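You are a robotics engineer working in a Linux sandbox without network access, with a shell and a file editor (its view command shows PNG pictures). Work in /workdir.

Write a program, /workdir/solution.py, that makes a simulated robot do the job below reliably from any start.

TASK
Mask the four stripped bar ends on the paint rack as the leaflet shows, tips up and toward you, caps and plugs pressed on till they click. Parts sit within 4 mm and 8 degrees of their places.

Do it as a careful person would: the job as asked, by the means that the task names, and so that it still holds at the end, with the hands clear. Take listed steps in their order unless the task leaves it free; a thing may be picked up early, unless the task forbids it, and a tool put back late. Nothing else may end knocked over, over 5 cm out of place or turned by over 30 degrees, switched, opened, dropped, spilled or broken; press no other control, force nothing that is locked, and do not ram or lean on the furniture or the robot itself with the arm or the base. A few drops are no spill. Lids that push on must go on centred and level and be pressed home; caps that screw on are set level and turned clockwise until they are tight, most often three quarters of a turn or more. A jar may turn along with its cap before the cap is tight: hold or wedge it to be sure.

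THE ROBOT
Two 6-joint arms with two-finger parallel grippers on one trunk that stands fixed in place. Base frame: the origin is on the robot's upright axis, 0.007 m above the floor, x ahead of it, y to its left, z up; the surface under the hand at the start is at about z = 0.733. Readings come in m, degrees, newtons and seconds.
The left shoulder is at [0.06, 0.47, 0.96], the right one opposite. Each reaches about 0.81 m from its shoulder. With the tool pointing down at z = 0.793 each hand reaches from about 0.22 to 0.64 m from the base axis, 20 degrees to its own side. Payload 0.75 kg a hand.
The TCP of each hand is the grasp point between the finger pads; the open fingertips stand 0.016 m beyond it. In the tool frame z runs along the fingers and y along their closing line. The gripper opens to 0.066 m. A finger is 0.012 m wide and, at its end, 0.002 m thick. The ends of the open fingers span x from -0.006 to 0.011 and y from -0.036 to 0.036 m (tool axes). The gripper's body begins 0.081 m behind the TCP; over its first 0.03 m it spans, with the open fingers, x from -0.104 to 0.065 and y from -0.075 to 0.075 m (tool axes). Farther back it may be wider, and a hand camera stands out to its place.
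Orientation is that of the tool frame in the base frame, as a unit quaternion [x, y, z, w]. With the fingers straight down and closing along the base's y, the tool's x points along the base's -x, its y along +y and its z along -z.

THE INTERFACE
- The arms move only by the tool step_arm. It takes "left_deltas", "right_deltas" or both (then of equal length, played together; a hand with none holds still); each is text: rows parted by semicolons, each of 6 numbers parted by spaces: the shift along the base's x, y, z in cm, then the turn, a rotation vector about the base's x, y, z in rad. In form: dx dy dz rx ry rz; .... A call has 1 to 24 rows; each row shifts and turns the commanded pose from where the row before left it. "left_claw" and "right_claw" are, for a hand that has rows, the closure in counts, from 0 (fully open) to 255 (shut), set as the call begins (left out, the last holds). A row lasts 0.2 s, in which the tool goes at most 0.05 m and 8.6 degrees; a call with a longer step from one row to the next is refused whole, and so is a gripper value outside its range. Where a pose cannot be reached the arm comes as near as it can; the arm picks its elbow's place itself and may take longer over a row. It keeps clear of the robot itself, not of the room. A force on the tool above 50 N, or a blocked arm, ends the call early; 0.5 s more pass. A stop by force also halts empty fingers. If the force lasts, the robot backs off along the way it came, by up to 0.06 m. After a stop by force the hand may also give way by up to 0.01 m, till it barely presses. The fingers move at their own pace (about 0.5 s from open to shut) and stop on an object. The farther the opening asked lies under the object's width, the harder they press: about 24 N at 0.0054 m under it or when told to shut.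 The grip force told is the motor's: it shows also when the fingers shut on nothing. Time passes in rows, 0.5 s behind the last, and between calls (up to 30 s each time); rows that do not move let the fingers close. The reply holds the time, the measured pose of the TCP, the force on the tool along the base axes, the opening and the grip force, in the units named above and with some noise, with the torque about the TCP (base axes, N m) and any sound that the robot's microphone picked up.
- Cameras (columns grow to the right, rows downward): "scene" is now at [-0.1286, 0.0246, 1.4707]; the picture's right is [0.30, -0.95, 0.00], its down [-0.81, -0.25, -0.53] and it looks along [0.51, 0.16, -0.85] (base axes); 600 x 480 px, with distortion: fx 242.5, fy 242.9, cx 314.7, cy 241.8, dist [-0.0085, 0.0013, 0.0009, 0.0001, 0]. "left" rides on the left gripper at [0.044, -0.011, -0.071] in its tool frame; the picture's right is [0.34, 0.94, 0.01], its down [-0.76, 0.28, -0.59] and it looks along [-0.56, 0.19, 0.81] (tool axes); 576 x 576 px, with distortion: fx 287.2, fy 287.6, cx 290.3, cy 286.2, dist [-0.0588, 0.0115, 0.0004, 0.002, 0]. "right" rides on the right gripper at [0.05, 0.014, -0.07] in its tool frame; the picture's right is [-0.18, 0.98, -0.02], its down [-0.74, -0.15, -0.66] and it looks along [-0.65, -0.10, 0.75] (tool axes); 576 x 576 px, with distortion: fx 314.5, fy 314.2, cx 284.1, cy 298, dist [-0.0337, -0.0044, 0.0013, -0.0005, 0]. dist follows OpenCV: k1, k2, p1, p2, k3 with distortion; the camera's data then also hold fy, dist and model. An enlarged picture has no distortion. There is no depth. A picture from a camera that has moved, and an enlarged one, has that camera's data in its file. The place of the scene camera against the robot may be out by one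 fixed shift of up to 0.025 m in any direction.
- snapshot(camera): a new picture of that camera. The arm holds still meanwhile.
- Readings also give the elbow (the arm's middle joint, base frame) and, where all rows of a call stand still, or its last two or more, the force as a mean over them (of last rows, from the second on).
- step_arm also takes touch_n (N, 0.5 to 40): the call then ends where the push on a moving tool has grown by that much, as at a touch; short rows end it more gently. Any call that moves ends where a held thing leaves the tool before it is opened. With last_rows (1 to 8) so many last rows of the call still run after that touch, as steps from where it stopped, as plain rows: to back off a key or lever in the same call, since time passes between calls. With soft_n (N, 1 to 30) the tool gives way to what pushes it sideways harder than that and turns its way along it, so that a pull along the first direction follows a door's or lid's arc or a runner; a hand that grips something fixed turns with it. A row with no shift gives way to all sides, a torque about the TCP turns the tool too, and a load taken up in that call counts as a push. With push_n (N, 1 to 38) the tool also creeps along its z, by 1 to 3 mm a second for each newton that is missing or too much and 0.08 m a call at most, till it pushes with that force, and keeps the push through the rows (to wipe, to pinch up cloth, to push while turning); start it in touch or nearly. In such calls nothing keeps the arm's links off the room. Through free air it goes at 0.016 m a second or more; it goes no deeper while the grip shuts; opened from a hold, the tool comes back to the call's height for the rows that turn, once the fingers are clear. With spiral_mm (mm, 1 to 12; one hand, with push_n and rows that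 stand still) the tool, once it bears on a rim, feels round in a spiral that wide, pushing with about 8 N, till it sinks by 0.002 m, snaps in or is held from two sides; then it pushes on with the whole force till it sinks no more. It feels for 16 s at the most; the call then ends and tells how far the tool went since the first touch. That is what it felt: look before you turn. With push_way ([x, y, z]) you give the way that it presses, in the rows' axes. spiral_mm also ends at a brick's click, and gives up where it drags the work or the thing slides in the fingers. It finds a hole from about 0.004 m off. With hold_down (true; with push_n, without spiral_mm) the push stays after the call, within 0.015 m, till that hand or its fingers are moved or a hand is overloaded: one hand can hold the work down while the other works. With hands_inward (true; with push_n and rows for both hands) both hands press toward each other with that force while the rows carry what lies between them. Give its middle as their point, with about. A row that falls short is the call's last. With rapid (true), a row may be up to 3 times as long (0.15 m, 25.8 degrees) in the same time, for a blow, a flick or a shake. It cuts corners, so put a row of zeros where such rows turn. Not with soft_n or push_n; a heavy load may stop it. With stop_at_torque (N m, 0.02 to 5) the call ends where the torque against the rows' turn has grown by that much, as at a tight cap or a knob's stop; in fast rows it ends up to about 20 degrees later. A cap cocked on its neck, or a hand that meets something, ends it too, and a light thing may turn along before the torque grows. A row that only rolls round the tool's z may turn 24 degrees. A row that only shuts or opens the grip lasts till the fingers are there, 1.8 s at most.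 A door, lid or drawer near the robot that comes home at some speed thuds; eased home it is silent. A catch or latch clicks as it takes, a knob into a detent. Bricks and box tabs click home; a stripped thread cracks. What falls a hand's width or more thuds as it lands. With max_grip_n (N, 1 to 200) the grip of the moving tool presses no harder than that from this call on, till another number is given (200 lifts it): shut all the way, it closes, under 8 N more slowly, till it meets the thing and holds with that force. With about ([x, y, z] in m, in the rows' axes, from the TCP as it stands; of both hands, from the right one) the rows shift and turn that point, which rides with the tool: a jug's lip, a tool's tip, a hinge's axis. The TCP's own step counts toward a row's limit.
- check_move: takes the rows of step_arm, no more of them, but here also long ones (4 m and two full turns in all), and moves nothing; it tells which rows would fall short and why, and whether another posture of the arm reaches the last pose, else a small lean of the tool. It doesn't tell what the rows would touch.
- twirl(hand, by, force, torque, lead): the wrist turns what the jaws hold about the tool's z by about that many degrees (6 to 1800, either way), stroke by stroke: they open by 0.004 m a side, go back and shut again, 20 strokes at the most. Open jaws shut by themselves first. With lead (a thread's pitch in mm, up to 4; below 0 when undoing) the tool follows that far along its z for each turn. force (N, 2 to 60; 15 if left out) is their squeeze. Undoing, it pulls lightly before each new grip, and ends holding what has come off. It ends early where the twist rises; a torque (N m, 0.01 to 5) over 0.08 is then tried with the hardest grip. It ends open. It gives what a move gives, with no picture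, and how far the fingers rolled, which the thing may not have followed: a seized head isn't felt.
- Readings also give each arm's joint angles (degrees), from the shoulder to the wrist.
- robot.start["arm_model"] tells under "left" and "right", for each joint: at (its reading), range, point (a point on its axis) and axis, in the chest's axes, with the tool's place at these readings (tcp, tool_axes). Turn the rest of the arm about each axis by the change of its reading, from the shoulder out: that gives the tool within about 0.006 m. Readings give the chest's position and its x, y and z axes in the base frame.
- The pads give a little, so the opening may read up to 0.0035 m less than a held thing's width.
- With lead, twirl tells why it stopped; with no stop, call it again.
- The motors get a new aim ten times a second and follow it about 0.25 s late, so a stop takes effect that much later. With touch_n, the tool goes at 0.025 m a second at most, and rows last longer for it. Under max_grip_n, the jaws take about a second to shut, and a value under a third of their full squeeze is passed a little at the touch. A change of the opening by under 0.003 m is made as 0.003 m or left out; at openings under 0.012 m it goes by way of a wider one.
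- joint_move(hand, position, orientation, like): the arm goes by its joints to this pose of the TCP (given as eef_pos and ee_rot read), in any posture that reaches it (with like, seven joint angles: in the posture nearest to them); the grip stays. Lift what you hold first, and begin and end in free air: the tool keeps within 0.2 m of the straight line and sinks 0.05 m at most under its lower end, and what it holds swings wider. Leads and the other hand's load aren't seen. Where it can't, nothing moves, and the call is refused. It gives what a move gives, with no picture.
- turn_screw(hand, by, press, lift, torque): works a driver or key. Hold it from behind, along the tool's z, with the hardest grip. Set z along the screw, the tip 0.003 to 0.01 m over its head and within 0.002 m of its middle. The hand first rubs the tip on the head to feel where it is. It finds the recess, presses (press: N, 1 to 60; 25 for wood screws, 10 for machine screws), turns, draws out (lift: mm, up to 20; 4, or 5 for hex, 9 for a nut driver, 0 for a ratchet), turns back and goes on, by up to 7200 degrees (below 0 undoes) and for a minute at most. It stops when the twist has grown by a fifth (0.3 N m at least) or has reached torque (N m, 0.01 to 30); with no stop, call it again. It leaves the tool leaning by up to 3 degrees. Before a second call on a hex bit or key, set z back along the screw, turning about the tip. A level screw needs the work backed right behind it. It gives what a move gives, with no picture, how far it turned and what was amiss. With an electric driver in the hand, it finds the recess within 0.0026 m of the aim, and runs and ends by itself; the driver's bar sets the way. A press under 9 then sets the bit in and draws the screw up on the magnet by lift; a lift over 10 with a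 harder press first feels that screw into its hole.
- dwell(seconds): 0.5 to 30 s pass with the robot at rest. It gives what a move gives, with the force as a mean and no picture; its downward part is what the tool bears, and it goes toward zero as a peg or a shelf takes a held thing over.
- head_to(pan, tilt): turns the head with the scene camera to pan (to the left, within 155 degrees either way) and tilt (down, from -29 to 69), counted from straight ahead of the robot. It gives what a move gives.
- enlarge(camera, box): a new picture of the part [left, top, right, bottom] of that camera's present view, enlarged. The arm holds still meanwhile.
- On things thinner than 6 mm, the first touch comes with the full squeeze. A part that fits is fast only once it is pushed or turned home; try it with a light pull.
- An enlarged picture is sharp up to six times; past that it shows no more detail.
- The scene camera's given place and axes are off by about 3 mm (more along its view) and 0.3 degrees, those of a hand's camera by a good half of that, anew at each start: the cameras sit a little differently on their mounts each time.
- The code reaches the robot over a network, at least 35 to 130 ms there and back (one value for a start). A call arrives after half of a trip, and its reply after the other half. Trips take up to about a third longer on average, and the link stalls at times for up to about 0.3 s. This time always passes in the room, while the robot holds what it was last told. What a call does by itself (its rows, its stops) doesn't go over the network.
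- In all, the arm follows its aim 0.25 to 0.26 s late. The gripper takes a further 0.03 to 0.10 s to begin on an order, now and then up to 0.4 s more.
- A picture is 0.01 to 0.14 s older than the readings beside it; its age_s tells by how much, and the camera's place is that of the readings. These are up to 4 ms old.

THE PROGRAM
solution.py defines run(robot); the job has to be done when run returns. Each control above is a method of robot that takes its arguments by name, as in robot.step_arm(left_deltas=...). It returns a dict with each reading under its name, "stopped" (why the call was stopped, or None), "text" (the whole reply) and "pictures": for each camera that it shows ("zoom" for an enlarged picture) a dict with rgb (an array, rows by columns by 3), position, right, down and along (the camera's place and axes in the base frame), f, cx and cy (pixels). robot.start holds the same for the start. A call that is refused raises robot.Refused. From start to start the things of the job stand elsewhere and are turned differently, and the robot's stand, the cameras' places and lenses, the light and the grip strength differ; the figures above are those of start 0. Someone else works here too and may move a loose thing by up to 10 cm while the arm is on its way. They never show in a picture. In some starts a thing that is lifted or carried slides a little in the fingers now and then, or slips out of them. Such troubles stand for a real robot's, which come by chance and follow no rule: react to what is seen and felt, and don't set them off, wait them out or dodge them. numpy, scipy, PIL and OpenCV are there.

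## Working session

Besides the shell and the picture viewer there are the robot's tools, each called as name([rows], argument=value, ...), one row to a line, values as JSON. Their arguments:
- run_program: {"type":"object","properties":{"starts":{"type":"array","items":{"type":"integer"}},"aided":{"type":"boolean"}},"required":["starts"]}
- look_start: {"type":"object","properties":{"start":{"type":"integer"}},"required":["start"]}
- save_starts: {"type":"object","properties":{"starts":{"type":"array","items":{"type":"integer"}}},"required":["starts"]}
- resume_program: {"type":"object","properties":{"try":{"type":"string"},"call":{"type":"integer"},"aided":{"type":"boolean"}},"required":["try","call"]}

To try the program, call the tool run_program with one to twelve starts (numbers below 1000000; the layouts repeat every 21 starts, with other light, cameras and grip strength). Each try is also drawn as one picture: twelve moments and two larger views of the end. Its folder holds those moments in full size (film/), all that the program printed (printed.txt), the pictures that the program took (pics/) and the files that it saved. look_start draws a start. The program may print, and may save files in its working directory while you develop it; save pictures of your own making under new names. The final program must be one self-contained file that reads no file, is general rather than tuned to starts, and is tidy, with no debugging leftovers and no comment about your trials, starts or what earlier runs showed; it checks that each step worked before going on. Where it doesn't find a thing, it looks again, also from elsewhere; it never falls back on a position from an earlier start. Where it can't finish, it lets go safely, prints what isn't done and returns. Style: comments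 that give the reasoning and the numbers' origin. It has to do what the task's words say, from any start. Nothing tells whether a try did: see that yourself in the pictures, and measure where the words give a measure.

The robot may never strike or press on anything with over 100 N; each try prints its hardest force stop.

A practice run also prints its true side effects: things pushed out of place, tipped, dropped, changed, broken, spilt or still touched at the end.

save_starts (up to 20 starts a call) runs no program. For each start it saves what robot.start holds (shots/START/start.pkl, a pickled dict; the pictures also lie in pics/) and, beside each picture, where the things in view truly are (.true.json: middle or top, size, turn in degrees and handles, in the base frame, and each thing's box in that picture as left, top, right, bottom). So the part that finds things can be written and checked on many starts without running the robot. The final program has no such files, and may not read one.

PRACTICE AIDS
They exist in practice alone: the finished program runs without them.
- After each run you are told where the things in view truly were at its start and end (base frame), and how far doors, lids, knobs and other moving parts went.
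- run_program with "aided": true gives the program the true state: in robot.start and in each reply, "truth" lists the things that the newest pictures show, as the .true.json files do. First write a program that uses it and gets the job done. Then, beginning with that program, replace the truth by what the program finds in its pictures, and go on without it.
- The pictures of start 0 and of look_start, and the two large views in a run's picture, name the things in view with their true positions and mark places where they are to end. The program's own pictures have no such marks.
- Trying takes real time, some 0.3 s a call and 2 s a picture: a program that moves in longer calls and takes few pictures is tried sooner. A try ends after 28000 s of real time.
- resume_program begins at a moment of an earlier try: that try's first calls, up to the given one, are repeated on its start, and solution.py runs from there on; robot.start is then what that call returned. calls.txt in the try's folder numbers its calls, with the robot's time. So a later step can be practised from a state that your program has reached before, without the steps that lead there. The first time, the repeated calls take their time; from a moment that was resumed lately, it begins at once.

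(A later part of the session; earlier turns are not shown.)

```bash
cd /workdir && cat src/f_search.py src/g_plan.py
```

```text
# ---------------------------------------------------------------- finding things

# Hue (degrees) and saturation ranges, wide enough for the cameras' colour casts. Shape tells the
# parts apart; colour only rules out look-alikes such as the painted bar ends.
COLOURS = {"collar": ((150, 215), (.25, 1)), "cap": ((-5, 36), (.45, 1)), "plug": ((37, 70), (.45, 1)),
           "spindle": ((8, 55), (.15, .65)), "bar": ((-60, 300), (0, .3))}
# The circles on top of an upright part: their height and radii, and a radius with plain colour (mm).
TOP_CIRCLES = {"collar": (8.5, (16, 11.5), 14), "cap": (14, (15.5,), 7), "plug": (25.5, (10.3,), 5),
               "spindle": (69, (9.8,), 4), "bar": (RING_HEIGHT, (16, 11), 13.5)}


def has_colour(kind, rgb):
    """Which of these colours (n x 3) a part of that kind may have."""
    hue, saturation, _ = cv2.cvtColor(np.float32(rgb).reshape(1, -1, 3) / 255, cv2.COLOR_RGB2HSV)[0].T
    hue = (hue + 60) % 360 - 60
    (hue_low, hue_high), (low, high) = COLOURS[kind]
    return (hue >= hue_low) & (hue <= hue_high) & (saturation >= low) & (saturation <= high)


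def standing(kind, place, yaw=0.0):
    """The pose of a thing that stands upright at that place."""
    if kind == "bar":  # its ring is taller than its tube, so it tips forward a little
        return frame(place + .3 * MM * EZ, rot(EZ * yaw) @ rot(EY * 1.1 * DEG))
    return frame(place, rot(EZ * yaw))


class TopView:
    """A picture laid out on the table's plane, a pixel per mm; rows follow x and columns y."""
    CORNER, SIZE = np.array([.16, -.64]), (680, 1280)  # all that the arms can reach

    def __init__(self, world, picture):
        self.world, self.picture, self.level = world, picture, world.table
        camera = world.camera(picture)[0]
        self.eye, back = camera[:3, 3], inverse(camera)
        lens = np.r_[np.c_[np.eye(2) * picture.f, picture.centre], [EZ]]
        plane = lens @ np.c_[back[:3, 1] * MM, back[:3, 0] * MM, apply(back, np.r_[self.CORNER, self.level])]
        self.rgb, self.covered = (
            cv2.warpPerspective(image, plane, self.SIZE[::-1], flags=cv2.INTER_LINEAR | cv2.WARP_INVERSE_MAP)
            for image in (picture.rgb, picture.rgb.any(2).astype(np.uint8)))
        self.field = edge_field(self.rgb)

    def magnification(self, height):
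        return (self.eye[2] - self.level) / (self.eye[2] - self.level - height)

    def foot(self, column, row, height):
        """The place on the table under a point of that height which shows at this pixel."""
        shown = self.CORNER + np.array([row, column]) * MM
        return np.r_[self.eye[:2] + (shown - self.eye[:2]) / self.magnification(height), self.level]

    def pixels(self, points):
        shown = self.eye[:2] + (points[:, :2] - self.eye[:2]) * self.magnification(points[:, 2:] - self.level)
        return (shown - self.CORNER)[:, ::-1] / MM

    def circles(self, kind):
        """Places where the top of an upright part of that kind seems to be, likeliest first."""
        height, radii, plain = TOP_CIRCLES[kind]
        height *= self.world.scale * MM
        size = self.world.scale * self.magnification(height)
        v, u = np.mgrid[-24:25, -24:25]
        ring = sum(np.exp(-(np.hypot(u, v) - radius * size) ** 2 / 1.5) for radius in radii)
        scores = sum(cv2.filter2D(channel, -1, wave(2 * np.arctan2(v, u)) * ring / ring.sum())
                     for channel, wave in zip(self.field, (np.cos, np.sin)))
        angle = np.arange(16) * np.pi / 8
        dimmest = .8 * np.median(self.rgb[self.covered > 0][::50]) if kind == "bar" else 0
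        places = []
        for _, column, row in peaks(scores, .3, 4):
            colour = np.median(sample(self.rgb, [column, row] + plain * size * np.c_[np.cos(angle), np.sin(angle)]), 0)
            if has_colour(kind, colour)[0] and colour.min() >= dimmest:
                places.append(self.foot(column, row, height))
        return places

    def boards(self, half_x, half_y, height, yaws):
        """Places and yaws at which a board's top face (sizes in mm) seems to be, likeliest first."""
        height *= self.world.scale * MM
        half_x, half_y = (round(half * self.world.scale * self.magnification(height) / 2) for half in (half_x, half_y))
        cos, sin = edge_field(cv2.resize(self.rgb, None, fx=.5, fy=.5, interpolation=cv2.INTER_AREA))
        found = []
        for yaw in yaws:
            turn = cv2.getRotationMatrix2D((cos.shape[1] / 2, cos.shape[0] / 2), yaw / DEG, 1)
            upright = cv2.warpAffine(np.float32(cos * np.cos(2 * yaw) - sin * np.sin(2 * yaw)), turn,
                                     cos.shape[::-1], flags=cv2.INTER_LINEAR | cv2.WARP_INVERSE_MAP)
            ends = cv2.dilate(cv2.blur(upright, (1, 2 * half_x + 1)), np.ones((1, 2)))
            sides = cv2.dilate(cv2.blur(-upright, (2 * half_y + 1, 1)), np.ones((2, 1)))
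            edges = np.array([np.roll(ends, half_y, 1), np.roll(ends, -half_y, 1),
                              np.roll(sides, half_x, 0), np.roll(sides, -half_x, 0)])
            for score, column, row in peaks(edges.mean(0) + edges.min(0), .5, 10)[:3]:
                found.append((score, self.foot(*(2 * turn @ [column, row, 1] - .5), height), yaw))
        return [entry[1:] for entry in sorted(found, key=lambda entry: -entry[0])]


def adopt(world, picture, thing, sighting, height=0.0):
    """Enter an upright thing, whose origin is that high over the table, where it was sighted."""
    pose, eye = world.from_picture(picture, sighting.pose), world.camera(picture)[0][:3, 3]
    ray = pose[:3, 3] - eye
    place = eye + ray * (world.table + height - eye[2]) / ray[2]
    world.put_on_table(thing, standing(thing.kind, place, heading(pose[:3, 0])))
    thing.known = bool(world.absorb(picture, {thing: sighting}))
    if thing.known:
        world.add_cover(picture, thing)


def search_freedom(world, pose):
    """How far a fit may stray from a rough pose: mostly along the view, while the scale is vague."""
    freedom = spread(2, 2)
    freedom[:3, :3] += np.outer(pose[:3, 3], pose[:3, 3]) * (.04 if len(world.known()) < 3 else .006) ** 2
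    return freedom


def find_upright(world, picture):
    """Search a picture for the parts and boards whose places aren't known."""
    for kind in ("cap", "collar", "spindle", "plug", "bar"):
        missing = [thing for thing in world.things if thing.kind == kind and not thing.known]
        if not missing:
            continue
        found = []
        for place in TopView(world, picture).circles(kind)[:12 if kind == "bar" else 50]:
            if all(np.linalg.norm(world.pose(other)[:2, 3] - place[:2]) > .015 for other in world.known()):
                yaws = np.arange(0, 360, 3) * DEG if kind == "bar" else [0]
                poses = [world.to_picture(picture, standing(kind, place, yaw)) for yaw in yaws]
                sighting = picture.best_fit(SHAPES[kind], poses, 3 * MM, search_freedom(world, poses[0]))
                if sighting and sighting.quality > (.42 if kind == "bar" else .52):
                    found.append((sighting, place))
        found.sort(key=lambda entry: -entry[0].quality)
        for thing in missing:
            if found:
                sighting, place = found[0]
                found = [entry for entry in found if np.linalg.norm(entry[1] - place) > .015]
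                adopt(world, picture, thing, sighting, HOLE_FLOOR * MM if kind == "plug" else 0)
    if not world.rack.known:  # it faces the robot
        boards = TopView(world, picture).boards(31.1, 122.2, RACK_HEIGHT, np.arange(-36, 37, 1.2) * DEG)
        find_board(world, picture, world.rack, [standing("rack", *board) for board in boards[:12]])
    plugs = [world.pose(plug)[:3, 3] for plug in world.known("plug") if plug.seat is None and not plug.hand]
    if plugs and not world.holder.known:  # it is under the plugs, with the first of them in any hole
        yaws = [heading(plug - plugs[0]) + np.pi / 2 for plug in plugs[1:]] or np.arange(0, 180, 2) * DEG
        find_board(world, picture, world.holder, [
            standing("holder", np.r_[plugs[0][:2], world.table], yaw) @ frame(EY * hole * PLUG_PITCH * world.scale * MM)
            for yaw in yaws for hole in (-1.5, -.5, .5, 1.5)])


def find_board(world, picture, thing, poses):
    poses = [world.to_picture(picture, pose) for pose in poses]
    sighting = poses and picture.best_fit(thing.shape, poses, 3 * MM, search_freedom(world, poses[0]), tries=5)
    if sighting and sighting.quality > .4:
        adopt(world, picture, thing, sighting)


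def stitched(tiles):
    """One picture's data from enlarged parts of the same view."""
    f = tiles[0]["f"]
    corners = np.array([(np.array(corner) - (tile["cx"], tile["cy"])) * f / tile["f"]
                        for tile in tiles for corner in ((0, 0), np.shape(tile["rgb"])[1::-1])])
    centre, size = -corners.min(0), tuple(int(n) for n in np.ptp(corners, axis=0))
    rgb = np.zeros(size[::-1] + (3,), np.uint8)
    for tile in tiles:
        zoom = f / tile["f"]
        place = np.c_[np.eye(2) * zoom, centre - zoom * np.array([tile["cx"], tile["cy"]])]
        source = np.ascontiguousarray(tile["rgb"], np.uint8)
        core = np.pad(np.ones(np.subtract(source.shape[:2], 6), np.uint8), 3)
        inner = cv2.warpAffine(core, place, size, flags=cv2.INTER_NEAREST) > 0
        rgb[inner] = cv2.warpAffine(source, place, size, flags=cv2.INTER_CUBIC)[inner]
    return dict(tiles[0], rgb=rgb, cx=centre[0], cy=centre[1])


# ---------------------------------------------------------------- planning

class Clutter:
    """All that is on the table besides the job's things, as an upper bound on its height."""
    CELL = 4  # mm

    def __init__(self, world, picture):
        view = TopView(world, picture)
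        size = (view.SIZE[1] // self.CELL, view.SIZE[0] // self.CELL)
        light = np.log(cv2.resize(view.rgb, size, interpolation=cv2.INTER_AREA) + 8.0)
        covered = cv2.erode(cv2.resize(view.covered, size), np.ones((3, 3))) > 0
        # Most of the middle is bare table. Shadows dim it, but hardly change its tint.
        light -= np.median(light[35:110, 60:-60].reshape(-1, 3), 0)
        brightness = light.mean(2)
        bare = (np.linalg.norm(light - brightness[..., None], axis=2) < .1) & (brightness > -.8) & (brightness < .5)
        ours = np.zeros(bare.shape, np.uint8)
        for thing in world.known():
            pixels = view.pixels(world.skin(thing.shape, world.pose(thing))) / self.CELL
            ours[tuple(np.clip(pixels, 0, np.subtract(size, 1)).astype(int).T[::-1])] = 1
        bare = np.uint8(bare & covered) | cv2.dilate(ours, np.ones((7, 7)))
        self.bare = cv2.morphologyEx(cv2.morphologyEx(bare, cv2.MORPH_CLOSE, np.ones((3, 3))),
                                     cv2.MORPH_OPEN, np.ones((3, 3)))
        # Nothing stands before the table's near edge. Elsewhere a thing can be only as tall
        # as the column over its place shows no bare table behind it.
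        taken = np.uint8((self.bare == 0) & (np.maximum.accumulate(self.bare, 0) > 0) & covered)
        nadir = (view.eye[:2] - view.CORNER)[::-1] / MM / self.CELL
        column, self.height = taken.copy(), np.zeros(bare.shape, np.float32)
        for height in np.arange(.01, .3, .01):
            self.height[column > 0] = height
            zoom = view.magnification(height)
            column &= cv2.warpAffine(taken, np.c_[np.eye(2) * zoom, nadir * (1 - zoom)], size,
                                     flags=cv2.INTER_NEAREST | cv2.WARP_INVERSE_MAP, borderValue=1)
        self.height = cv2.dilate(self.height, np.ones((5, 5)))

    def cells(self, points):
        cells = (points[:, :2] - TopView.CORNER) / MM / self.CELL
        return tuple(np.clip(cells, 0, np.subtract(self.bare.shape, 1)).astype(int).T)


def hull_points(corners, spacing):
    """Points about that far apart all over the convex hull of the corners."""
    points = []
    for a, b, c in corners[ConvexHull(corners).simplices]:
        u, v = np.meshgrid(*(steps(0, 1, spacing / 2 / np.linalg.norm(edge)) for edge in (b - a, c - a)))
        inside = u + v <= 1
        points.append(a + np.outer(u[inside], b - a) + np.outer(v[inside], c - a))
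    points = np.vstack([corners] + points)
    return points[np.unique(np.round(points / spacing), axis=0, return_index=True)[1]]


def box_points(box, spacing):
    return hull_points(np.array([(x, y, z) for x in box[0] for y in box[1] for z in box[2]]), spacing)


FINGER_POINTS = hull_points(FINGER_CORNERS, 7 * MM)
BODY_POINTS = np.vstack([box_points(box, 14 * MM) for box in HAND_BOXES])
CAMERA_POINTS = box_points(MM * np.array([(-16, 15), (-11, 11), (-24, 4)]), 8 * MM)  # round its lens


def finger_points(opening):
    finger = FINGER_POINTS + EY * opening / 2
    return np.vstack([finger, finger * [1, -1, 1]])


# For each kind, in mm: the width where it is gripped, how far over its lower end the fingertips
# stay, and how far it slides along its seat from first touch to home.
WIDTH = {"spindle": 21.1, "collar": 6.0, "bar": 21.6, "cap": 32.1, "plug": 21.7}
TIP_HEIGHT = {"spindle": 38.0, "collar": 3.3, "bar": 3.0, "cap": 4.0, "plug": STEM + 3}
TRAVEL = {"spindle": PIN_HEIGHT, "collar": SPINDLE_HEIGHT - SHOULDER, "cap": CAP_DEPTH, "plug": STEM,
          "bar": SPINDLE_HEIGHT - SHOULDER - COLLAR_HEIGHT}
PAD = np.array([3.5, 0, 10]) * MM  # the middle of the pads' ends in the tool frame
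PLAY = 5 * MM                      # each open finger's distance from the part
HOVER = 45 * MM                    # the fingers are clear of any part this far back from its grip


def grasps(kind, scale):
    """The ways to hold a part, as its poses in the tool frame (n x 4 x 4), and what each costs.

    The pads close across its round body, and the tool leans by a pitch about their line. The rack
    lies beyond the reach of an upright tool, so parts have to be taken at the lean they go on with.
    On a bar end's level tube the tool may also roll a little to the side.
    """
    ways, costs = [], []
    corners = np.array([(x, y, 15.7 * MM) for x in (-2.5 * MM, 10 * MM)
                        for y in np.array([-1, 1]) * (WIDTH[kind] * MM / 2 + PLAY)]) - PAD
    variants = {"bar": product((0, 180), (-20, -10, 0, 10, 20), [0]), "collar": [(0, 0, -13), (0, 0, 13)]}
    for spin, roll, aside in variants.get(kind, [(0, 0, 0)]):
        for pitch in np.arange(-48, 57, 8):
            R = rot(EX * roll * DEG) @ rot(EZ * spin * DEG) @ rot(EY * (180 - pitch) * DEG)
            grip = EZ * (TIP_HEIGHT[kind] * scale * MM - (corners @ R[2]).min()) + EY * aside * scale * MM
            cost = .6 * (pitch / 45) ** 2
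            if kind == "collar":  # only the lower corner of a leaning fingertip reaches its wall
                grip[0] -= (R @ [6 * MM * np.clip(pitch / 45, -1, 1), 0, 5.7 * MM])[0]
            if kind == "bar":
                # Near its centre of gravity. At a steep pitch its own tip blocks the camera.
                grip = np.array([50 * scale * MM, 0, TUBE_HEIGHT * scale * MM])
                grip += rot(EX * roll * DEG)[:, 2] * max(0, 1.5 * MM - grip[2] - (corners @ R[2]).min())
                cost += .4 * (roll / 20) ** 2 + (max(abs(pitch) - 25, 0) / 15) ** 2
            ways.append(inverse(frame(grip - R @ PAD, R)))
            costs.append(cost)
    return np.array(ways), np.array(costs)


def posture_cost(q):
    """Keeps away from a stretched elbow and a straight wrist, where small moves go badly."""
    elbow, wrist = q[..., 2] / DEG, abs(q[..., 4]) / DEG
    cost = ((np.maximum(60 - elbow, 0) / 18) ** 2 + (np.maximum(elbow - 140, 0) / 15) ** 2
            + (np.maximum(30 - wrist, 0) / 15) ** 2 + .1 * q[..., 3] ** 2 + .05 * q[..., 5] ** 2)
    fine = ((q > JOINT_LOW + 8 * DEG) & (q < JOINT_HIGH - 8 * DEG)).all(-1) & (elbow > 28) & (wrist > 10)
    return np.where(fine, cost, np.inf)


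class Room:
    """What the hand has to keep clear of: the table, the clutter and the things but one."""

    def __init__(self, world, clutter, without=None, planned=()):
        self.world, self.clutter = world, clutter
        bodies = [(thing.shape, world.pose(thing)) for thing in world.known() if thing is not without and not thing.hand]
        self.points = np.vstack([world.skin(shape, pose) for shape, pose in bodies + list(planned)])
        self.tree = cKDTree(self.points, balanced_tree=False, compact_nodes=True)
        self.top = self.points[:, 2].max()

    def body(self, side):
        return np.vstack([BODY_POINTS, CAMERA_POINTS + self.world.mounts[side][:3, 3]])

    def gaps(self, points):
        """Each point's distance from the table and the things, up to 25 mm."""
        gaps = np.minimum(points[:, 2] - self.world.table, .025)
        low = points[:, 2] < self.top + .025
        gaps[low] = np.minimum(gaps[low], self.tree.query(points[low], distance_upper_bound=.025)[0])
        return gaps

    def in_clutter(self, points):
        """How deep the points reach under the clutter's greatest possible height."""
        height = self.clutter.height[self.clutter.cells(points)]
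        return (height - (points[:, 2] - self.world.table))[height > 0].max(initial=0)

    def hand_cost(self, side, tool, opening, way_out):
        """What it costs to have the open hand there and along its way out."""
        hand = np.vstack([finger_points(opening), self.body(side)])
        tips = np.tile(hand[:, 2] > -10 * MM, 3)
        points = np.vstack([apply(tool, hand) + way_out * part for part in (0, .35, 1)])
        gaps = self.gaps(points)
        # The fingertips are placed to about 1 mm; the rest is known and modelled less well.
        tip_gap, other_gap, depth = gaps[tips].min() - 1.2 * MM, gaps[~tips].min() - 4 * MM, self.in_clutter(points)
        if min(tip_gap, other_gap) < 0:
            return np.inf
        return np.exp(-tip_gap / (1.5 * MM)) + 3 * np.exp(-other_gap / (4 * MM)) + (depth > 0) * (3 + depth / .01)


class Station:
    """All the ways in which one arm could hold a part at one pose: costs per grasp and spin.

    The clearance of a way is worked out only when it looks the best one.
    """

    def __init__(self, room, side, kind, held, pose, way_out):
        self.room, self.side, self.kind, self.way_out = room, side, kind, way_out
        spins = [0] if kind == "bar" else np.arange(0, 360, 10) * DEG
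        self.poses = np.array([pose @ frame(R=rot(EZ * spin)) for spin in spins])
        self.tools = self.poses @ np.linalg.inv(held)[:, None]
        back = self.tools.copy()
        back[..., :3, 3] += way_out
        q = arm_joints(side, self.tools)
        self.cost = (posture_cost(q) + posture_cost(arm_joints(side, back, q[..., 3]))) / 2 + self.GUESS
        self.checked = ~np.isfinite(self.cost)

    GUESS = .5  # what the clearance costs where there is fair room

    def check(self, grasp):
        """Work out the clearance of this grasp's best spin; False if that was done before."""
        way = grasp, self.cost[grasp].argmin()
        if self.checked[way]:
            return False
        opening = WIDTH[self.kind] * self.room.world.scale * MM + 2 * PLAY
        self.cost[way] += max(self.room.hand_cost(self.side, self.tools[way], opening, self.way_out) - self.GUESS, 0)
        self.checked[way] = True
        return True

    def pose(self, grasp):
        return self.poses[self.cost[grasp].argmin()]


# One carry: the part's pose in the tool, and its poses (with the spin that suits the arm) at both ends.
Carry = namedtuple("Carry", "cost side held start end")
NO_CARRY = Carry(np.inf, None, None, None, None)


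class Planner:
    """Finds carries for the parts of one kind."""

    def __init__(self, room, kind):
        self.kind = kind
        self.held, cost = grasps(kind, room.world.scale)
        own = cKDTree(SHAPES[kind].skin * room.world.scale)
        self.cost = {side: np.where([own.query(apply(inverse(held), room.body(side)), distance_upper_bound=.006)[0].min()
                                     < 1 for held in self.held], np.inf, cost) for side in SIDES}

    def stations(self, room, pose, way_out=EZ * HOVER):
        return [Station(room, side, self.kind, self.held, pose, way_out) for side in SIDES]

    def totals(self, starts, ends):
        return np.array([self.cost[a.side] + a.cost.min(1) + b.cost.min(1) for a, b in zip(starts, ends)])

    def carry(self, starts, ends):
        while True:
            totals = self.totals(starts, ends)
            arm, grasp = np.unravel_index(totals.argmin(), totals.shape)
            if not np.isfinite(totals[arm, grasp]):
                return NO_CARRY
            if not (starts[arm].check(grasp) or ends[arm].check(grasp)):
                return Carry(totals[arm, grasp], SIDES[arm], self.held[grasp],
                             starts[arm].pose(grasp), ends[arm].pose(grasp))

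    def by_way_of_table(self, room, starts, ends):
        """The first of two carries that meet on a free spot of the table, with the cost of both."""
        world, clutter = room.world, room.clutter
        free = clutter.bare.copy()
        free[clutter.cells(room.points)] = 0
        space = cv2.distanceTransform(free, cv2.DIST_L2, 5) * clutter.CELL * MM
        spots = []
        for x in np.arange(.26, .56, .03):
            for y in np.arange(-.42, .43, .03):
                for yaw in (120, 150, 180, 210, 240) if self.kind == "bar" else (0,):
                    pose = standing(self.kind, np.array([x, y, world.table]), yaw * DEG)
                    gap = space[clutter.cells(apply(pose, SHAPES[self.kind].skin[::20] * world.scale))].min()
                    if gap > .015:
                        spot = self.stations(room, pose)
                        hope = self.totals(starts, spot).min() + self.totals(spot, ends).min()
                        spots.append((hope, 3 * np.exp(-gap / .025), spot))
        best = NO_CARRY
        for tried, (hope, crowding, spot) in enumerate(sorted(spots, key=lambda entry: entry[0] + entry[1])):
            if hope + crowding >= best.cost or tried >= (10 if best.side else 60):
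                break
            first = self.carry(starts, spot)
            cost = first.cost + crowding + (self.carry(spot, ends).cost if first.side else 0)
            if cost < best.cost:
                best = first._replace(cost=cost)
        return best


def raised(side, q, lift):
    """The joints that put the tool this much higher, drawn in where the arm would get too straight."""
    tool = shifted(arm_pose(side, q)[0], EZ * lift)
    wrist = tool[:3, 3] - HAND * tool[:3, 2] - SHOULDERS[side]
    reach = max(.58, np.linalg.norm(wrist - EZ * lift))
    beyond = max(0, np.hypot(*wrist[:2]) - np.sqrt(reach ** 2 - wrist[2] ** 2))
    return arm_joints(side, shifted(tool, -beyond * unit(wrist * [1, 1, 0])), q[3])


def joint_line(a, b):
    """Rows from a to b (without a), each at most about 4 cm at the tool and 7 degrees in a joint."""
    n = int(max(abs(b - a)[:3].max() * .6 / .04, abs(b - a).max() / (7 * DEG))) + 1
    return list(np.linspace(a, b, n + 1)[1:])


def route(room, side, start, goal, hand):
    """Joint rows from start to goal that arch over all in the way; hand holds its points and its load's."""
    def tightest(rows):
        points = np.vstack([apply(arm_pose(side, q)[0], hand) for q in rows])
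        return room.gaps(points).min() - room.in_clutter(points)

    wanted = min(.02, tightest([start, goal]) - 2 * MM)
    best = -np.inf, None
    heights = [arm_pose(side, q)[0][2, 3] for q in (start, goal)]
    for level in [min(heights)] + list(max(heights) + np.arange(0, .16, .03)):
        corners = [raised(side, q, level - height) for q, height in zip((start, goal), heights) if level > height + .005]
        corners = [start] + corners + [goal]
        rows = np.array([start] + [q for a, b in zip(corners, corners[1:]) for q in joint_line(a, b)])
        gap = tightest(np.vstack([rows, (rows[1:] + rows[:-1]) / 2]))
        if gap > best[0] and (best[1] is None or ((rows > JOINT_LOW) & (rows < JOINT_HIGH)).all()):
            best = gap, eased(rows)[1:]
        if best[0] >= wanted:
            break
    return best[1]
```

```bash
cd /workdir && cat src/h_arm.py src/i_job.py
```

```text
# ---------------------------------------------------------------- moving

class Mishap(Exception):
    """A step did not go as planned; the job takes stock and tries again."""


def friction(q):
    """How far each joint's command has to lead it to move it, and how far gravity takes it along.

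    Measured by reversing the joints; both grow with the lever of the weight that a joint bears.
    """
    forearm = .7 * FOREARM * np.sin(q[1] + q[2])
    whole = forearm + UPPER_ARM[0] * np.cos(q[1]) + UPPER_ARM[2] * np.sin(q[1])
    return (np.array([.12, .5 + 1.65 * whole, .33 + .5 * forearm, .06, .16, .02]) * DEG,
            np.array([0, 3 * whole, 2.7 * forearm, 0, 0, 0]) * DEG)


STIFFNESS = np.array([43, 265, 227, 78, 37, 10.4])      # N m a radian, from how the joints give under load
SCATTER = np.array([.06, .12, .16, .05, .1, .05]) * DEG  # of where a joint that was moved comes to rest
STILL = np.zeros(6)


class Arm:
    """Moves one tool to true poses.

    A joint starts to move only once its command leads it by its friction band. So the rows carry
    that lead along, and turn it round wherever the joint turns round. The joints are also springs
    of very different stiffness: to push straight, each is wound up by its own share of the force.
    """

    def __init__(self, robot, world, side):
        self.robot, self.world, self.side = robot, world, side
        self.lens = robot.start["pictures"][side]
        self.lead = np.zeros(6)    # command less joint angle, without gravity's share
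        self.strain = np.zeros(6)  # the part of the lead that is meant to push
        self.reply = robot.start
        self.heard = ""

    @property
    def q(self):
        return self.world.joints[self.side] + self.world.x[World.OFFSETS[self.side]]

    @property
    def tool(self):
        return self.world.tool(self.side)[0]

    @property
    def opening(self):
        return self.world.opening[self.side]

    def joints_for(self, tool, roll_near):
        q = arm_joints(self.side, nudged(tool, -self.world.x[World.WOBBLE[self.side]]), roll_near)
        if not ((q > JOINT_LOW) & (q < JOINT_HIGH)).all():
            raise Mishap("a pose is out of the %s arm's reach" % self.side)
        return q

    def send(self, rows, opening=None):
        """Play rows of twists (m, rad)."""
        options = {}
        if opening is not None:
            options[self.side + "_claw"] = int(np.clip(round(255 * (1 - opening / WIDEST)), 0, 255))
        for first in range(0, len(rows), 24):
            options[self.side + "_deltas"] = ";".join(
                "%.2f %.2f %.2f %.3f %.3f %.3f" % (*row[:3] * 100, *row[3:]) for row in rows[first:first + 24])
            self.reply = self.robot.step_arm(**options)
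            self.world.read(self.reply)
            self.heard += self.reply["text"]
            if self.reply["stopped"]:  # the robot has set the command to where the arm is
                self.lead, self.strain = friction(self.q)[1], np.zeros(6)
                raise Mishap("the %s arm was %s" % (self.side, self.reply["stopped"]))

    def rows(self, commands):
        """Rows that take the command from the first of these true joint angles through the others."""
        offsets = self.world.x[World.OFFSETS[self.side]]
        at, rows = arm_pose(self.side, commands[0] - offsets)[0], []
        for q in commands[1:]:
            goal = arm_pose(self.side, q - offsets)[0]
            whole = twist_between(at, goal)
            for left in range(int(max(np.linalg.norm(whole[:3]) / .049, np.linalg.norm(whole[3:]) / .147)), -1, -1):
                row = twist_between(at, goal) / (left + 1)
                rows.append(np.r_[row[:3].round(4), row[3:].round(3)])  # as the robot rounds them
                at = nudged(at, rows[-1])
        return rows

    def follow(self, path, opening=None, strain=None):
        """Go through a list of true joint angles; in touch with something if a strain is given."""
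        start = q = self.q
        band, sag = friction(q)
        # A joint that is to stay is eased off its band's edge, or the command's jitter would move it.
        idle = np.maximum(band - 2.5 * SCATTER, 0)
        lead, way = np.clip(self.lead - self.strain, -idle, idle), np.zeros(6)
        commands, strains = [q + self.lead - sag], np.linspace(self.strain, STILL if strain is None else strain, len(path) + 1)
        for goal, self.strain in zip(path, strains[1:]):
            way = np.where(abs(goal - q) > .02 * DEG, np.sign(goal - q), way)
            if len(commands) == 1:
                commands.append(q + np.where(way, way * band, lead) + strains[0] - sag)
            q, (band, sag) = goal, friction(goal)
            commands.append(q + np.where(way, way * band, lead) + self.strain - sag)
        self.send(self.rows(commands) + [STILL], opening)
        self.lead = commands[-1] + sag - self.q
        if strain is None:  # in free air a joint that has moved shows where its band ends
            gone = abs(self.q - start)
            trust = np.clip(gone / DEG, .4, 1) * (gone > SCATTER / 2) * abs(way)
            self.lead = np.clip(self.lead + trust * (way * band - self.lead), -band, band)

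    def line(self, goal, step=10 * MM, **options):
        start, path = self.tool, [self.q]
        whole = twist_between(start, goal)
        n = int(max(np.linalg.norm(whole[:3]) / step, np.linalg.norm(whole[3:]) / .1)) + 1
        for i in range(n):
            path.append(self.joints_for(nudged(start, whole * (i + 1) / n), path[-1][3]))
        self.follow(eased(path)[1:], **options)

    def correction(self, goal, point, axis, across, along):
        """How far the tool's `point` is from where goal puts it, in units of the given distances
        (and of 0.7 degrees), and the joint angles that set it right.

        Each of the big joints scatters by a mm at the tool, so it is moved only where that pays.
        """
        weight = np.eye(6) / (.7 * DEG)
        weight[:3, :3] = (np.eye(3) - np.outer(axis, axis)) / across + np.outer(axis, axis) / along
        weight = weight @ lever(goal[:3, :3] @ point)
        error, A = weight @ twist_between(self.tool, goal), weight @ arm_pose(self.side, self.q)[1]
        choices = []
        for big in product((0, 1), repeat=3):
            used = A * np.r_[big, 1, 1, 1]
            change = np.linalg.solve(used.T @ used + np.eye(6) / (8 * DEG) ** 2, used.T @ error)
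            choices.append((np.sum((error - A @ change) ** 2) + np.sum((used * SCATTER) ** 2) / 2, tuple(change)))
        return max(np.linalg.norm(error[:3]), np.linalg.norm(error[3:]) / 1.5), self.q + min(choices)[1]

    def settle(self, goal, point=PAD, axis=EZ, across=.7 * MM, along=1.2 * MM, tries=8):
        """Edge the tool on until its `point` is within these distances of where goal puts it."""
        for left in range(tries, -1, -1):
            error, q = self.correction(goal, point, axis, across, along)
            if error < 1 + .08 * (tries - left) or not left:
                return error
            self.follow([q])

    def pushing(self, force, point):
        """The strain with which the tool pushes by this force at its `point`."""
        tool, per_joint = arm_pose(self.side, self.q)
        return force @ (lever(tool[:3, :3] @ point) @ per_joint)[:3] / STIFFNESS

    def relax(self):
        """Stop pushing, so that the hand won't jump when it lets go."""
        self.follow([self.q], strain=STILL)

    def grip(self, opening):
        self.send(2 * [STILL], opening)

    def picture(self, points=None):
        """A picture from this hand, enlarged on these points if there are any."""
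        world, lens = self.world, self.lens
        size = np.shape(lens["rgb"])[0]
        middle, half = np.full(2, size / 2), size / 2
        if points is not None:
            seen = apply(inverse(self.tool @ world.mounts[self.side]), points)
            seen[:, 2] = np.maximum(seen[:, 2], .02)
            pixels = np.clip(lens["f"] * seen[:, :2] / seen[:, 2:] + (lens["cx"], lens["cy"]), 0, size)
            half = min(np.ptp(pixels, axis=0).max() / 2 + lens["f"] * .025 / seen[:, 2].mean(), half)
            middle = np.clip((pixels.min(0) + pixels.max(0)) / 2, half, size - half)
        box = [int(edge) for edge in np.r_[middle - half, middle + half]]
        picture = Picture(self.side, self.robot.enlarge(camera=self.side, box=box)["pictures"]["zoom"])
        tool = picture.told @ inverse(world.mounts[self.side])
        world.joints[self.side] = refined_joints(self.side, world.joints[self.side], tool)
        world.prepare(picture)
        return picture


# ---------------------------------------------------------------- the job

ORDER = ("spindle", "collar", "bar", "cap", "plug")  # the leaflet's steps 2 to 6
# How far under its width the grip is told to close on each kind, in mm.
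SQUEEZE = {"spindle": 8, "collar": 6, "bar": 8, "cap": 3.0, "plug": 6}


def leaning(side, x, y, z, azimuth=0, lean=0):
    """A tool pose given for the right arm (m, degrees), mirrored for the left one."""
    mirror = -1 if side == "left" else 1
    return frame([x, mirror * y, z], rot(EZ * mirror * azimuth * DEG) @ rot(EY * (180 - lean) * DEG))


def same_spin(kind, pose, like):
    """A round part's pose, turned about its own axis to be as near to `like` as it can."""
    if kind == "bar":
        return pose
    y = unit(np.cross(pose[:3, 2], like[:3, 0]))
    return frame(pose[:3, 3], np.c_[np.cross(y, pose[:3, 2]), y, pose[:3, 2]])


class Job:
    def __init__(self, robot):
        self.robot = robot
        self.world = World(robot.start)
        self.arms = {side: Arm(robot, self.world, side) for side in SIDES}
        self.clutter = None

    # ---- getting about

    def travel(self, arm, tool, opening=None):
        """Take a hand, with what it holds, over everything to a pose in free air."""
        world, goal = self.world, arm.joints_for(tool, 0)
        if self.clutter is None:  # nothing is known yet, but the hands start well over the table
            return arm.follow(eased([arm.q] + joint_line(arm.q, goal))[1:])
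        hand = [finger_points(arm.opening), finger_points(opening or arm.opening)]
        hand += [world.skin(thing.shape, inverse(arm.tool) @ world.pose(thing))[::7]
                 for thing in world.known() if thing.hand == arm.side]
        room = Room(world, self.clutter)
        arm.follow(route(room, arm.side, arm.q, goal, np.vstack(hand + [room.body(arm.side)])), opening=opening)

    def park(self, *sides):
        """Over its own shoulder's line a hand is out of the scene camera's view and the other's way."""
        for side in sides:
            tool = leaning(side, .3, -.45, self.world.table + .31)
            if np.linalg.norm(self.arms[side].tool[:3, 3] - tool[:3, 3]) > .04:
                self.travel(self.arms[side], tool)

    # ---- looking

    def overview(self):
        """The whole work area from the scene camera, put together from six enlarged parts."""
        self.park(*SIDES)
        corners = np.array([(x, y, self.world.table) for x in (.2, .84) for y in (-.56, .56)])
        pixels = self.wide.project(apply(inverse(self.wide.told), corners))
        low, high = np.maximum(pixels.min(0), 0), np.minimum(pixels.max(0), self.wide.size)
        tile = self.wide.size * ((high - low) / (2.85, 1.9) / self.wide.size).max()
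        boxes = [np.r_[u, v, u + tile[0], v + tile[1]] for v in (low[1], high[1] - tile[1])
                 for u in np.linspace(low[0], high[0] - tile[0], 3)]
        picture = Picture("scene", stitched([
            self.robot.enlarge(camera="scene", box=[int(edge) for edge in box])["pictures"]["zoom"] for box in boxes]))
        self.world.prepare(picture)
        return picture

    def get_to_know(self):
        world = self.world
        self.park(*SIDES)
        self.robot.head_to(pan=0, tilt=50)
        self.wide = Picture("scene", self.robot.snapshot(camera="scene")["pictures"]["scene"])
        picture = self.overview()
        find_upright(world, picture)
        self.clutter = Clutter(world, picture)
        # Views that differ in every joint, so that each joint's offset shows by itself.
        views = ((.3, -.33, .25, 20, 0), (.38, -.38, .17, 80, 22), (.47, -.28, .19, 135, 0),
                 (.36, -.13, .18, -60, 18), (.42, -.12, .17, 20, 22))
        for side, arm in self.arms.items():
            for x, y, height, azimuth, lean in views:
                self.travel(arm, leaning(side, x, y, world.table + height, azimuth, lean))
                world.observe(arm.picture(), world.known())
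            self.park(side)
        self.clutter = Clutter(world, picture)

    def look(self, arm, *bodies):
        """Look closely at some (kind, pose) and learn from all that shows; returns the picture and the sightings."""
        picture = arm.picture(np.vstack([self.world.skin(SHAPES[kind], pose)[::10] for kind, pose in bodies]))
        return picture, self.world.observe(picture, self.world.known())

    # ---- seats

    def mounted(self, kind, number):
        return next((thing for thing in self.world.known(kind) if thing.seat == number), None)

    def seat_on(self, kind, number):
        """What a part is mounted on, and its pose in that thing's frame (unscaled)."""
        if kind == "spindle":
            return self.world.rack, frame((pin_foot(number) + 1.5 * EZ) * MM)
        if kind == "plug":
            home = on_bend(BEND) + (TIP_LENGTH - STEM) * TIP_AXIS
            return self.mounted("bar", number), frame(home * MM, rot(EY * (np.pi / 2 - BEND)))
        return self.mounted("spindle", number), frame(EZ * (SPINDLE_HEIGHT - TRAVEL[kind]) * MM, rot(EZ * np.pi))

    def seat(self, kind, number):
        """A part's pose when it is home. What isn't mounted yet is taken to be in its place."""
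        base, local = self.seat_on(kind, number)
        under = self.world.pose(base) if base else self.seat("bar" if kind == "plug" else "spindle", number)
        pose = under @ frame(local[:3, 3] * self.world.scale, local[:3, :3])
        if kind == "bar":  # square to the rack, whichever way its spindle is turned
            pose = same_spin("spindle", pose, self.world.pose(self.world.rack) @ local)
        return pose

    def way_off(self, kind, seat):
        """From a seat back to where the part hangs 18 mm clear of it."""
        return seat[:3, 2] * (TRAVEL[kind] * (kind != 'collar') * self.world.scale + 18) * MM

    # ---- handling

    def pick(self, arm, thing, carry):
        world, kind = self.world, thing.kind
        width = WIDTH[kind] * world.scale * MM
        self.park(*(side for side in SIDES if side != arm.side))
        self.travel(arm, shifted(carry.start @ inverse(carry.held), EZ * HOVER), width + 2 * PLAY)
        world.loosen(thing.slot, spread([.7, .7, 0], [0, 0, .5]))
        if thing not in self.look(arm, (kind, carry.start))[1]:
            thing.known = False
            raise Mishap("the %s isn't where it was" % kind)
        tool = same_spin(kind, world.pose(thing), carry.start) @ inverse(carry.held)
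        arm.line(shifted(tool, EZ * (HOVER - 10 * MM)))
        arm.settle(shifted(tool, EZ * (HOVER - 10 * MM)), across=2 * MM, along=6 * MM)
        arm.line(shifted(tool, EZ * MM), 8 * MM)
        arm.settle(tool, across=1 * MM, along=1 * MM)
        arm.grip(width - SQUEEZE[kind] * MM)
        held = inverse(arm.tool) @ tool @ carry.held
        turn = rot(EY * twist_between(carry.held, held)[4])
        slid = (apply(held @ inverse(carry.held), PAD) - PAD) * [1, 0, 1]
        held = frame(PAD + slid, turn) @ frame(-PAD) @ carry.held
        to_origin = lever(held[:3, 3] - PAD)
        world.put_in_hand(thing, arm.side, held, to_origin @ spread([.7, .4, .7], [1, 2, 1]) @ to_origin.T)
        arm.line(shifted(arm.tool, EZ * HOVER), 10 * MM)
        if thing not in self.look(arm, (kind, world.pose(thing)))[1]:
            raise Mishap("the %s isn't in the hand" % kind)

    def aim(self, arm, thing, pose):
        """The tool pose that puts the held part at this pose, and the part's origin in the tool."""
        now = self.world.pose(thing)
        held = inverse(arm.tool) @ now
        return same_spin(thing.kind, pose, now) @ inverse(held), held[:3, 3]

    def let_go(self, arm, thing, way):
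        arm.grip(WIDTH[thing.kind] * self.world.scale * MM + 2 * PLAY)
        arm.line(shifted(arm.tool, way), 10 * MM)

    def set_down(self, arm, thing, carry):
        world, kind = self.world, thing.kind
        self.travel(arm, shifted(carry.end @ inverse(carry.held), EZ * 25 * MM))
        self.look(arm, (kind, world.pose(thing)))
        tool, point = self.aim(arm, thing, carry.end)
        arm.line(shifted(tool, EZ * 4 * MM), 8 * MM)
        arm.settle(shifted(tool, EZ * 3 * MM), point, across=3 * MM, along=2 * MM)
        arm.line(tool)
        pose = world.pose(thing)
        world.put_on_table(thing, standing(kind, np.r_[pose[:2, 3], world.table], heading(pose[:3, 0])), 2)
        self.let_go(arm, thing, EZ * HOVER)

    def mount(self, arm, thing, carry, number):
        world, kind = self.world, thing.kind
        way = self.way_off(kind, carry.end)
        travel = TRAVEL[kind] * world.scale * MM
        self.travel(arm, shifted(carry.end @ inverse(carry.held), way))
        for gap in (8 * MM, 2 * MM):
            seat = self.seat(kind, number)
            self.look(arm, (kind, world.pose(thing)), (kind, shifted(seat, seat[:3, 2] * travel / 3)))
            seat = self.seat(kind, number)
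            axis = seat[:3, 2]
            home, point = self.aim(arm, thing, seat)
            if gap > 5 * MM:
                arm.line(shifted(home, axis * (travel + gap)), 6 * MM)
            arm.settle(shifted(home, axis * (travel + gap)), point, axis, (.7 if gap < 5 * MM else 1.5) * MM, 2 * MM)
        self.slide(arm, thing, home, point, axis, travel)
        base, local = self.seat_on(kind, number)
        world.put_on(thing, base, local, spread([.5, .5, 1.5], [1, 1, 2]))
        thing.seat = number
        self.let_go(arm, thing, way)
        self.look(arm, (kind, seat))

    def slide(self, arm, thing, home, point, axis, travel):
        def left():
            return (apply(arm.tool, point) - apply(home, point)) @ axis
        end = travel - 3.5 * MM if thing.kind == "collar" else 2.5 * MM if thing.kind == "cap" else 0
        force, stalls = 0, 0
        while left() > end + .7 * MM and force < (9 if thing.kind not in ("cap", "plug") else 30):
            before = left()
            entered = before < travel - 5 * MM
            step = min(before - end + .5 * MM, (5 if entered else 2.5) * MM)
            goal = shifted(home, axis * (before - step))
            q = arm.correction(goal, point, axis, (1.5 if entered else .6) * MM, 1 * MM)[1]
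            arm.follow([q], strain=arm.pushing(-axis * force, point))
            say('slide %.1f F=%d' % (left() / MM, force), _tw(lever(home[:3, :3] @ point) @ twist_between(shifted(home, axis * left()), arm.tool)), _F(arm), 'lead', ((arm.lead - arm.strain) / DEG).round(2))
            if before - left() < .3 * step:
                stalls += 1
                force += 3 * (stalls > 1)
        arm.relax()
        self.look(arm, (thing.kind, self.world.pose(thing)))

    def next_carry(self, kind):
        """The part to move next, its carry, and the seat that it goes to (None: to the table)."""
        world = self.world
        parts = [thing for thing in world.known(kind) if thing.seat is None]
        numbers = [number for number in (1, 2, 0, 3) if not self.mounted(kind, number)]
        room = Room(world, self.clutter)
        planner = Planner(room, kind)
        rooms = {part: Room(world, self.clutter, part) for part in parts}
        starts = {part: planner.stations(rooms[part], world.pose(part)) for part in parts}
        seats = {n: self.seat(kind, n) for n in numbers}
        if kind == "collar":
            seats = {n: shifted(seat, EZ * (TRAVEL[kind] * world.scale - 1) * MM) for n, seat in seats.items()}
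        ends = {n: planner.stations(room, seat, self.way_off(kind, seat)) for n, seat in seats.items()}
        direct = {(part, n): planner.carry(starts[part], ends[n]) for part in parts for n in numbers}
        pairs = min((list(zip(order, numbers)) for order in permutations(parts)),
                    key=lambda pairs: sum(min(direct[pair].cost, 9) for pair in pairs))
        part, number = min(pairs, key=lambda pair: direct[pair].cost > 7)
        if direct[part, number].cost > 7:
            relay = planner.by_way_of_table(rooms[part], starts[part], ends[number])
            if relay.cost < direct[part, number].cost:
                return part, relay, None
        if not direct[part, number].side:
            raise Mishap("no way to carry the %s" % kind)
        return part, direct[part, number], number

    def run(self):
        self.get_to_know()
        for kind in ORDER:
            while not all(self.mounted(kind, number) for number in range(4)):
                thing, carry, number = self.next_carry(kind)
                arm = self.arms[carry.side]
                self.pick(arm, thing, carry)
                if number is None:
                    self.set_down(arm, thing, carry)
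                else:
                    self.mount(arm, thing, carry, number)
        self.park(*SIDES)


def run(robot):
    cv2.setNumThreads(1)
    Job(robot).run()
```

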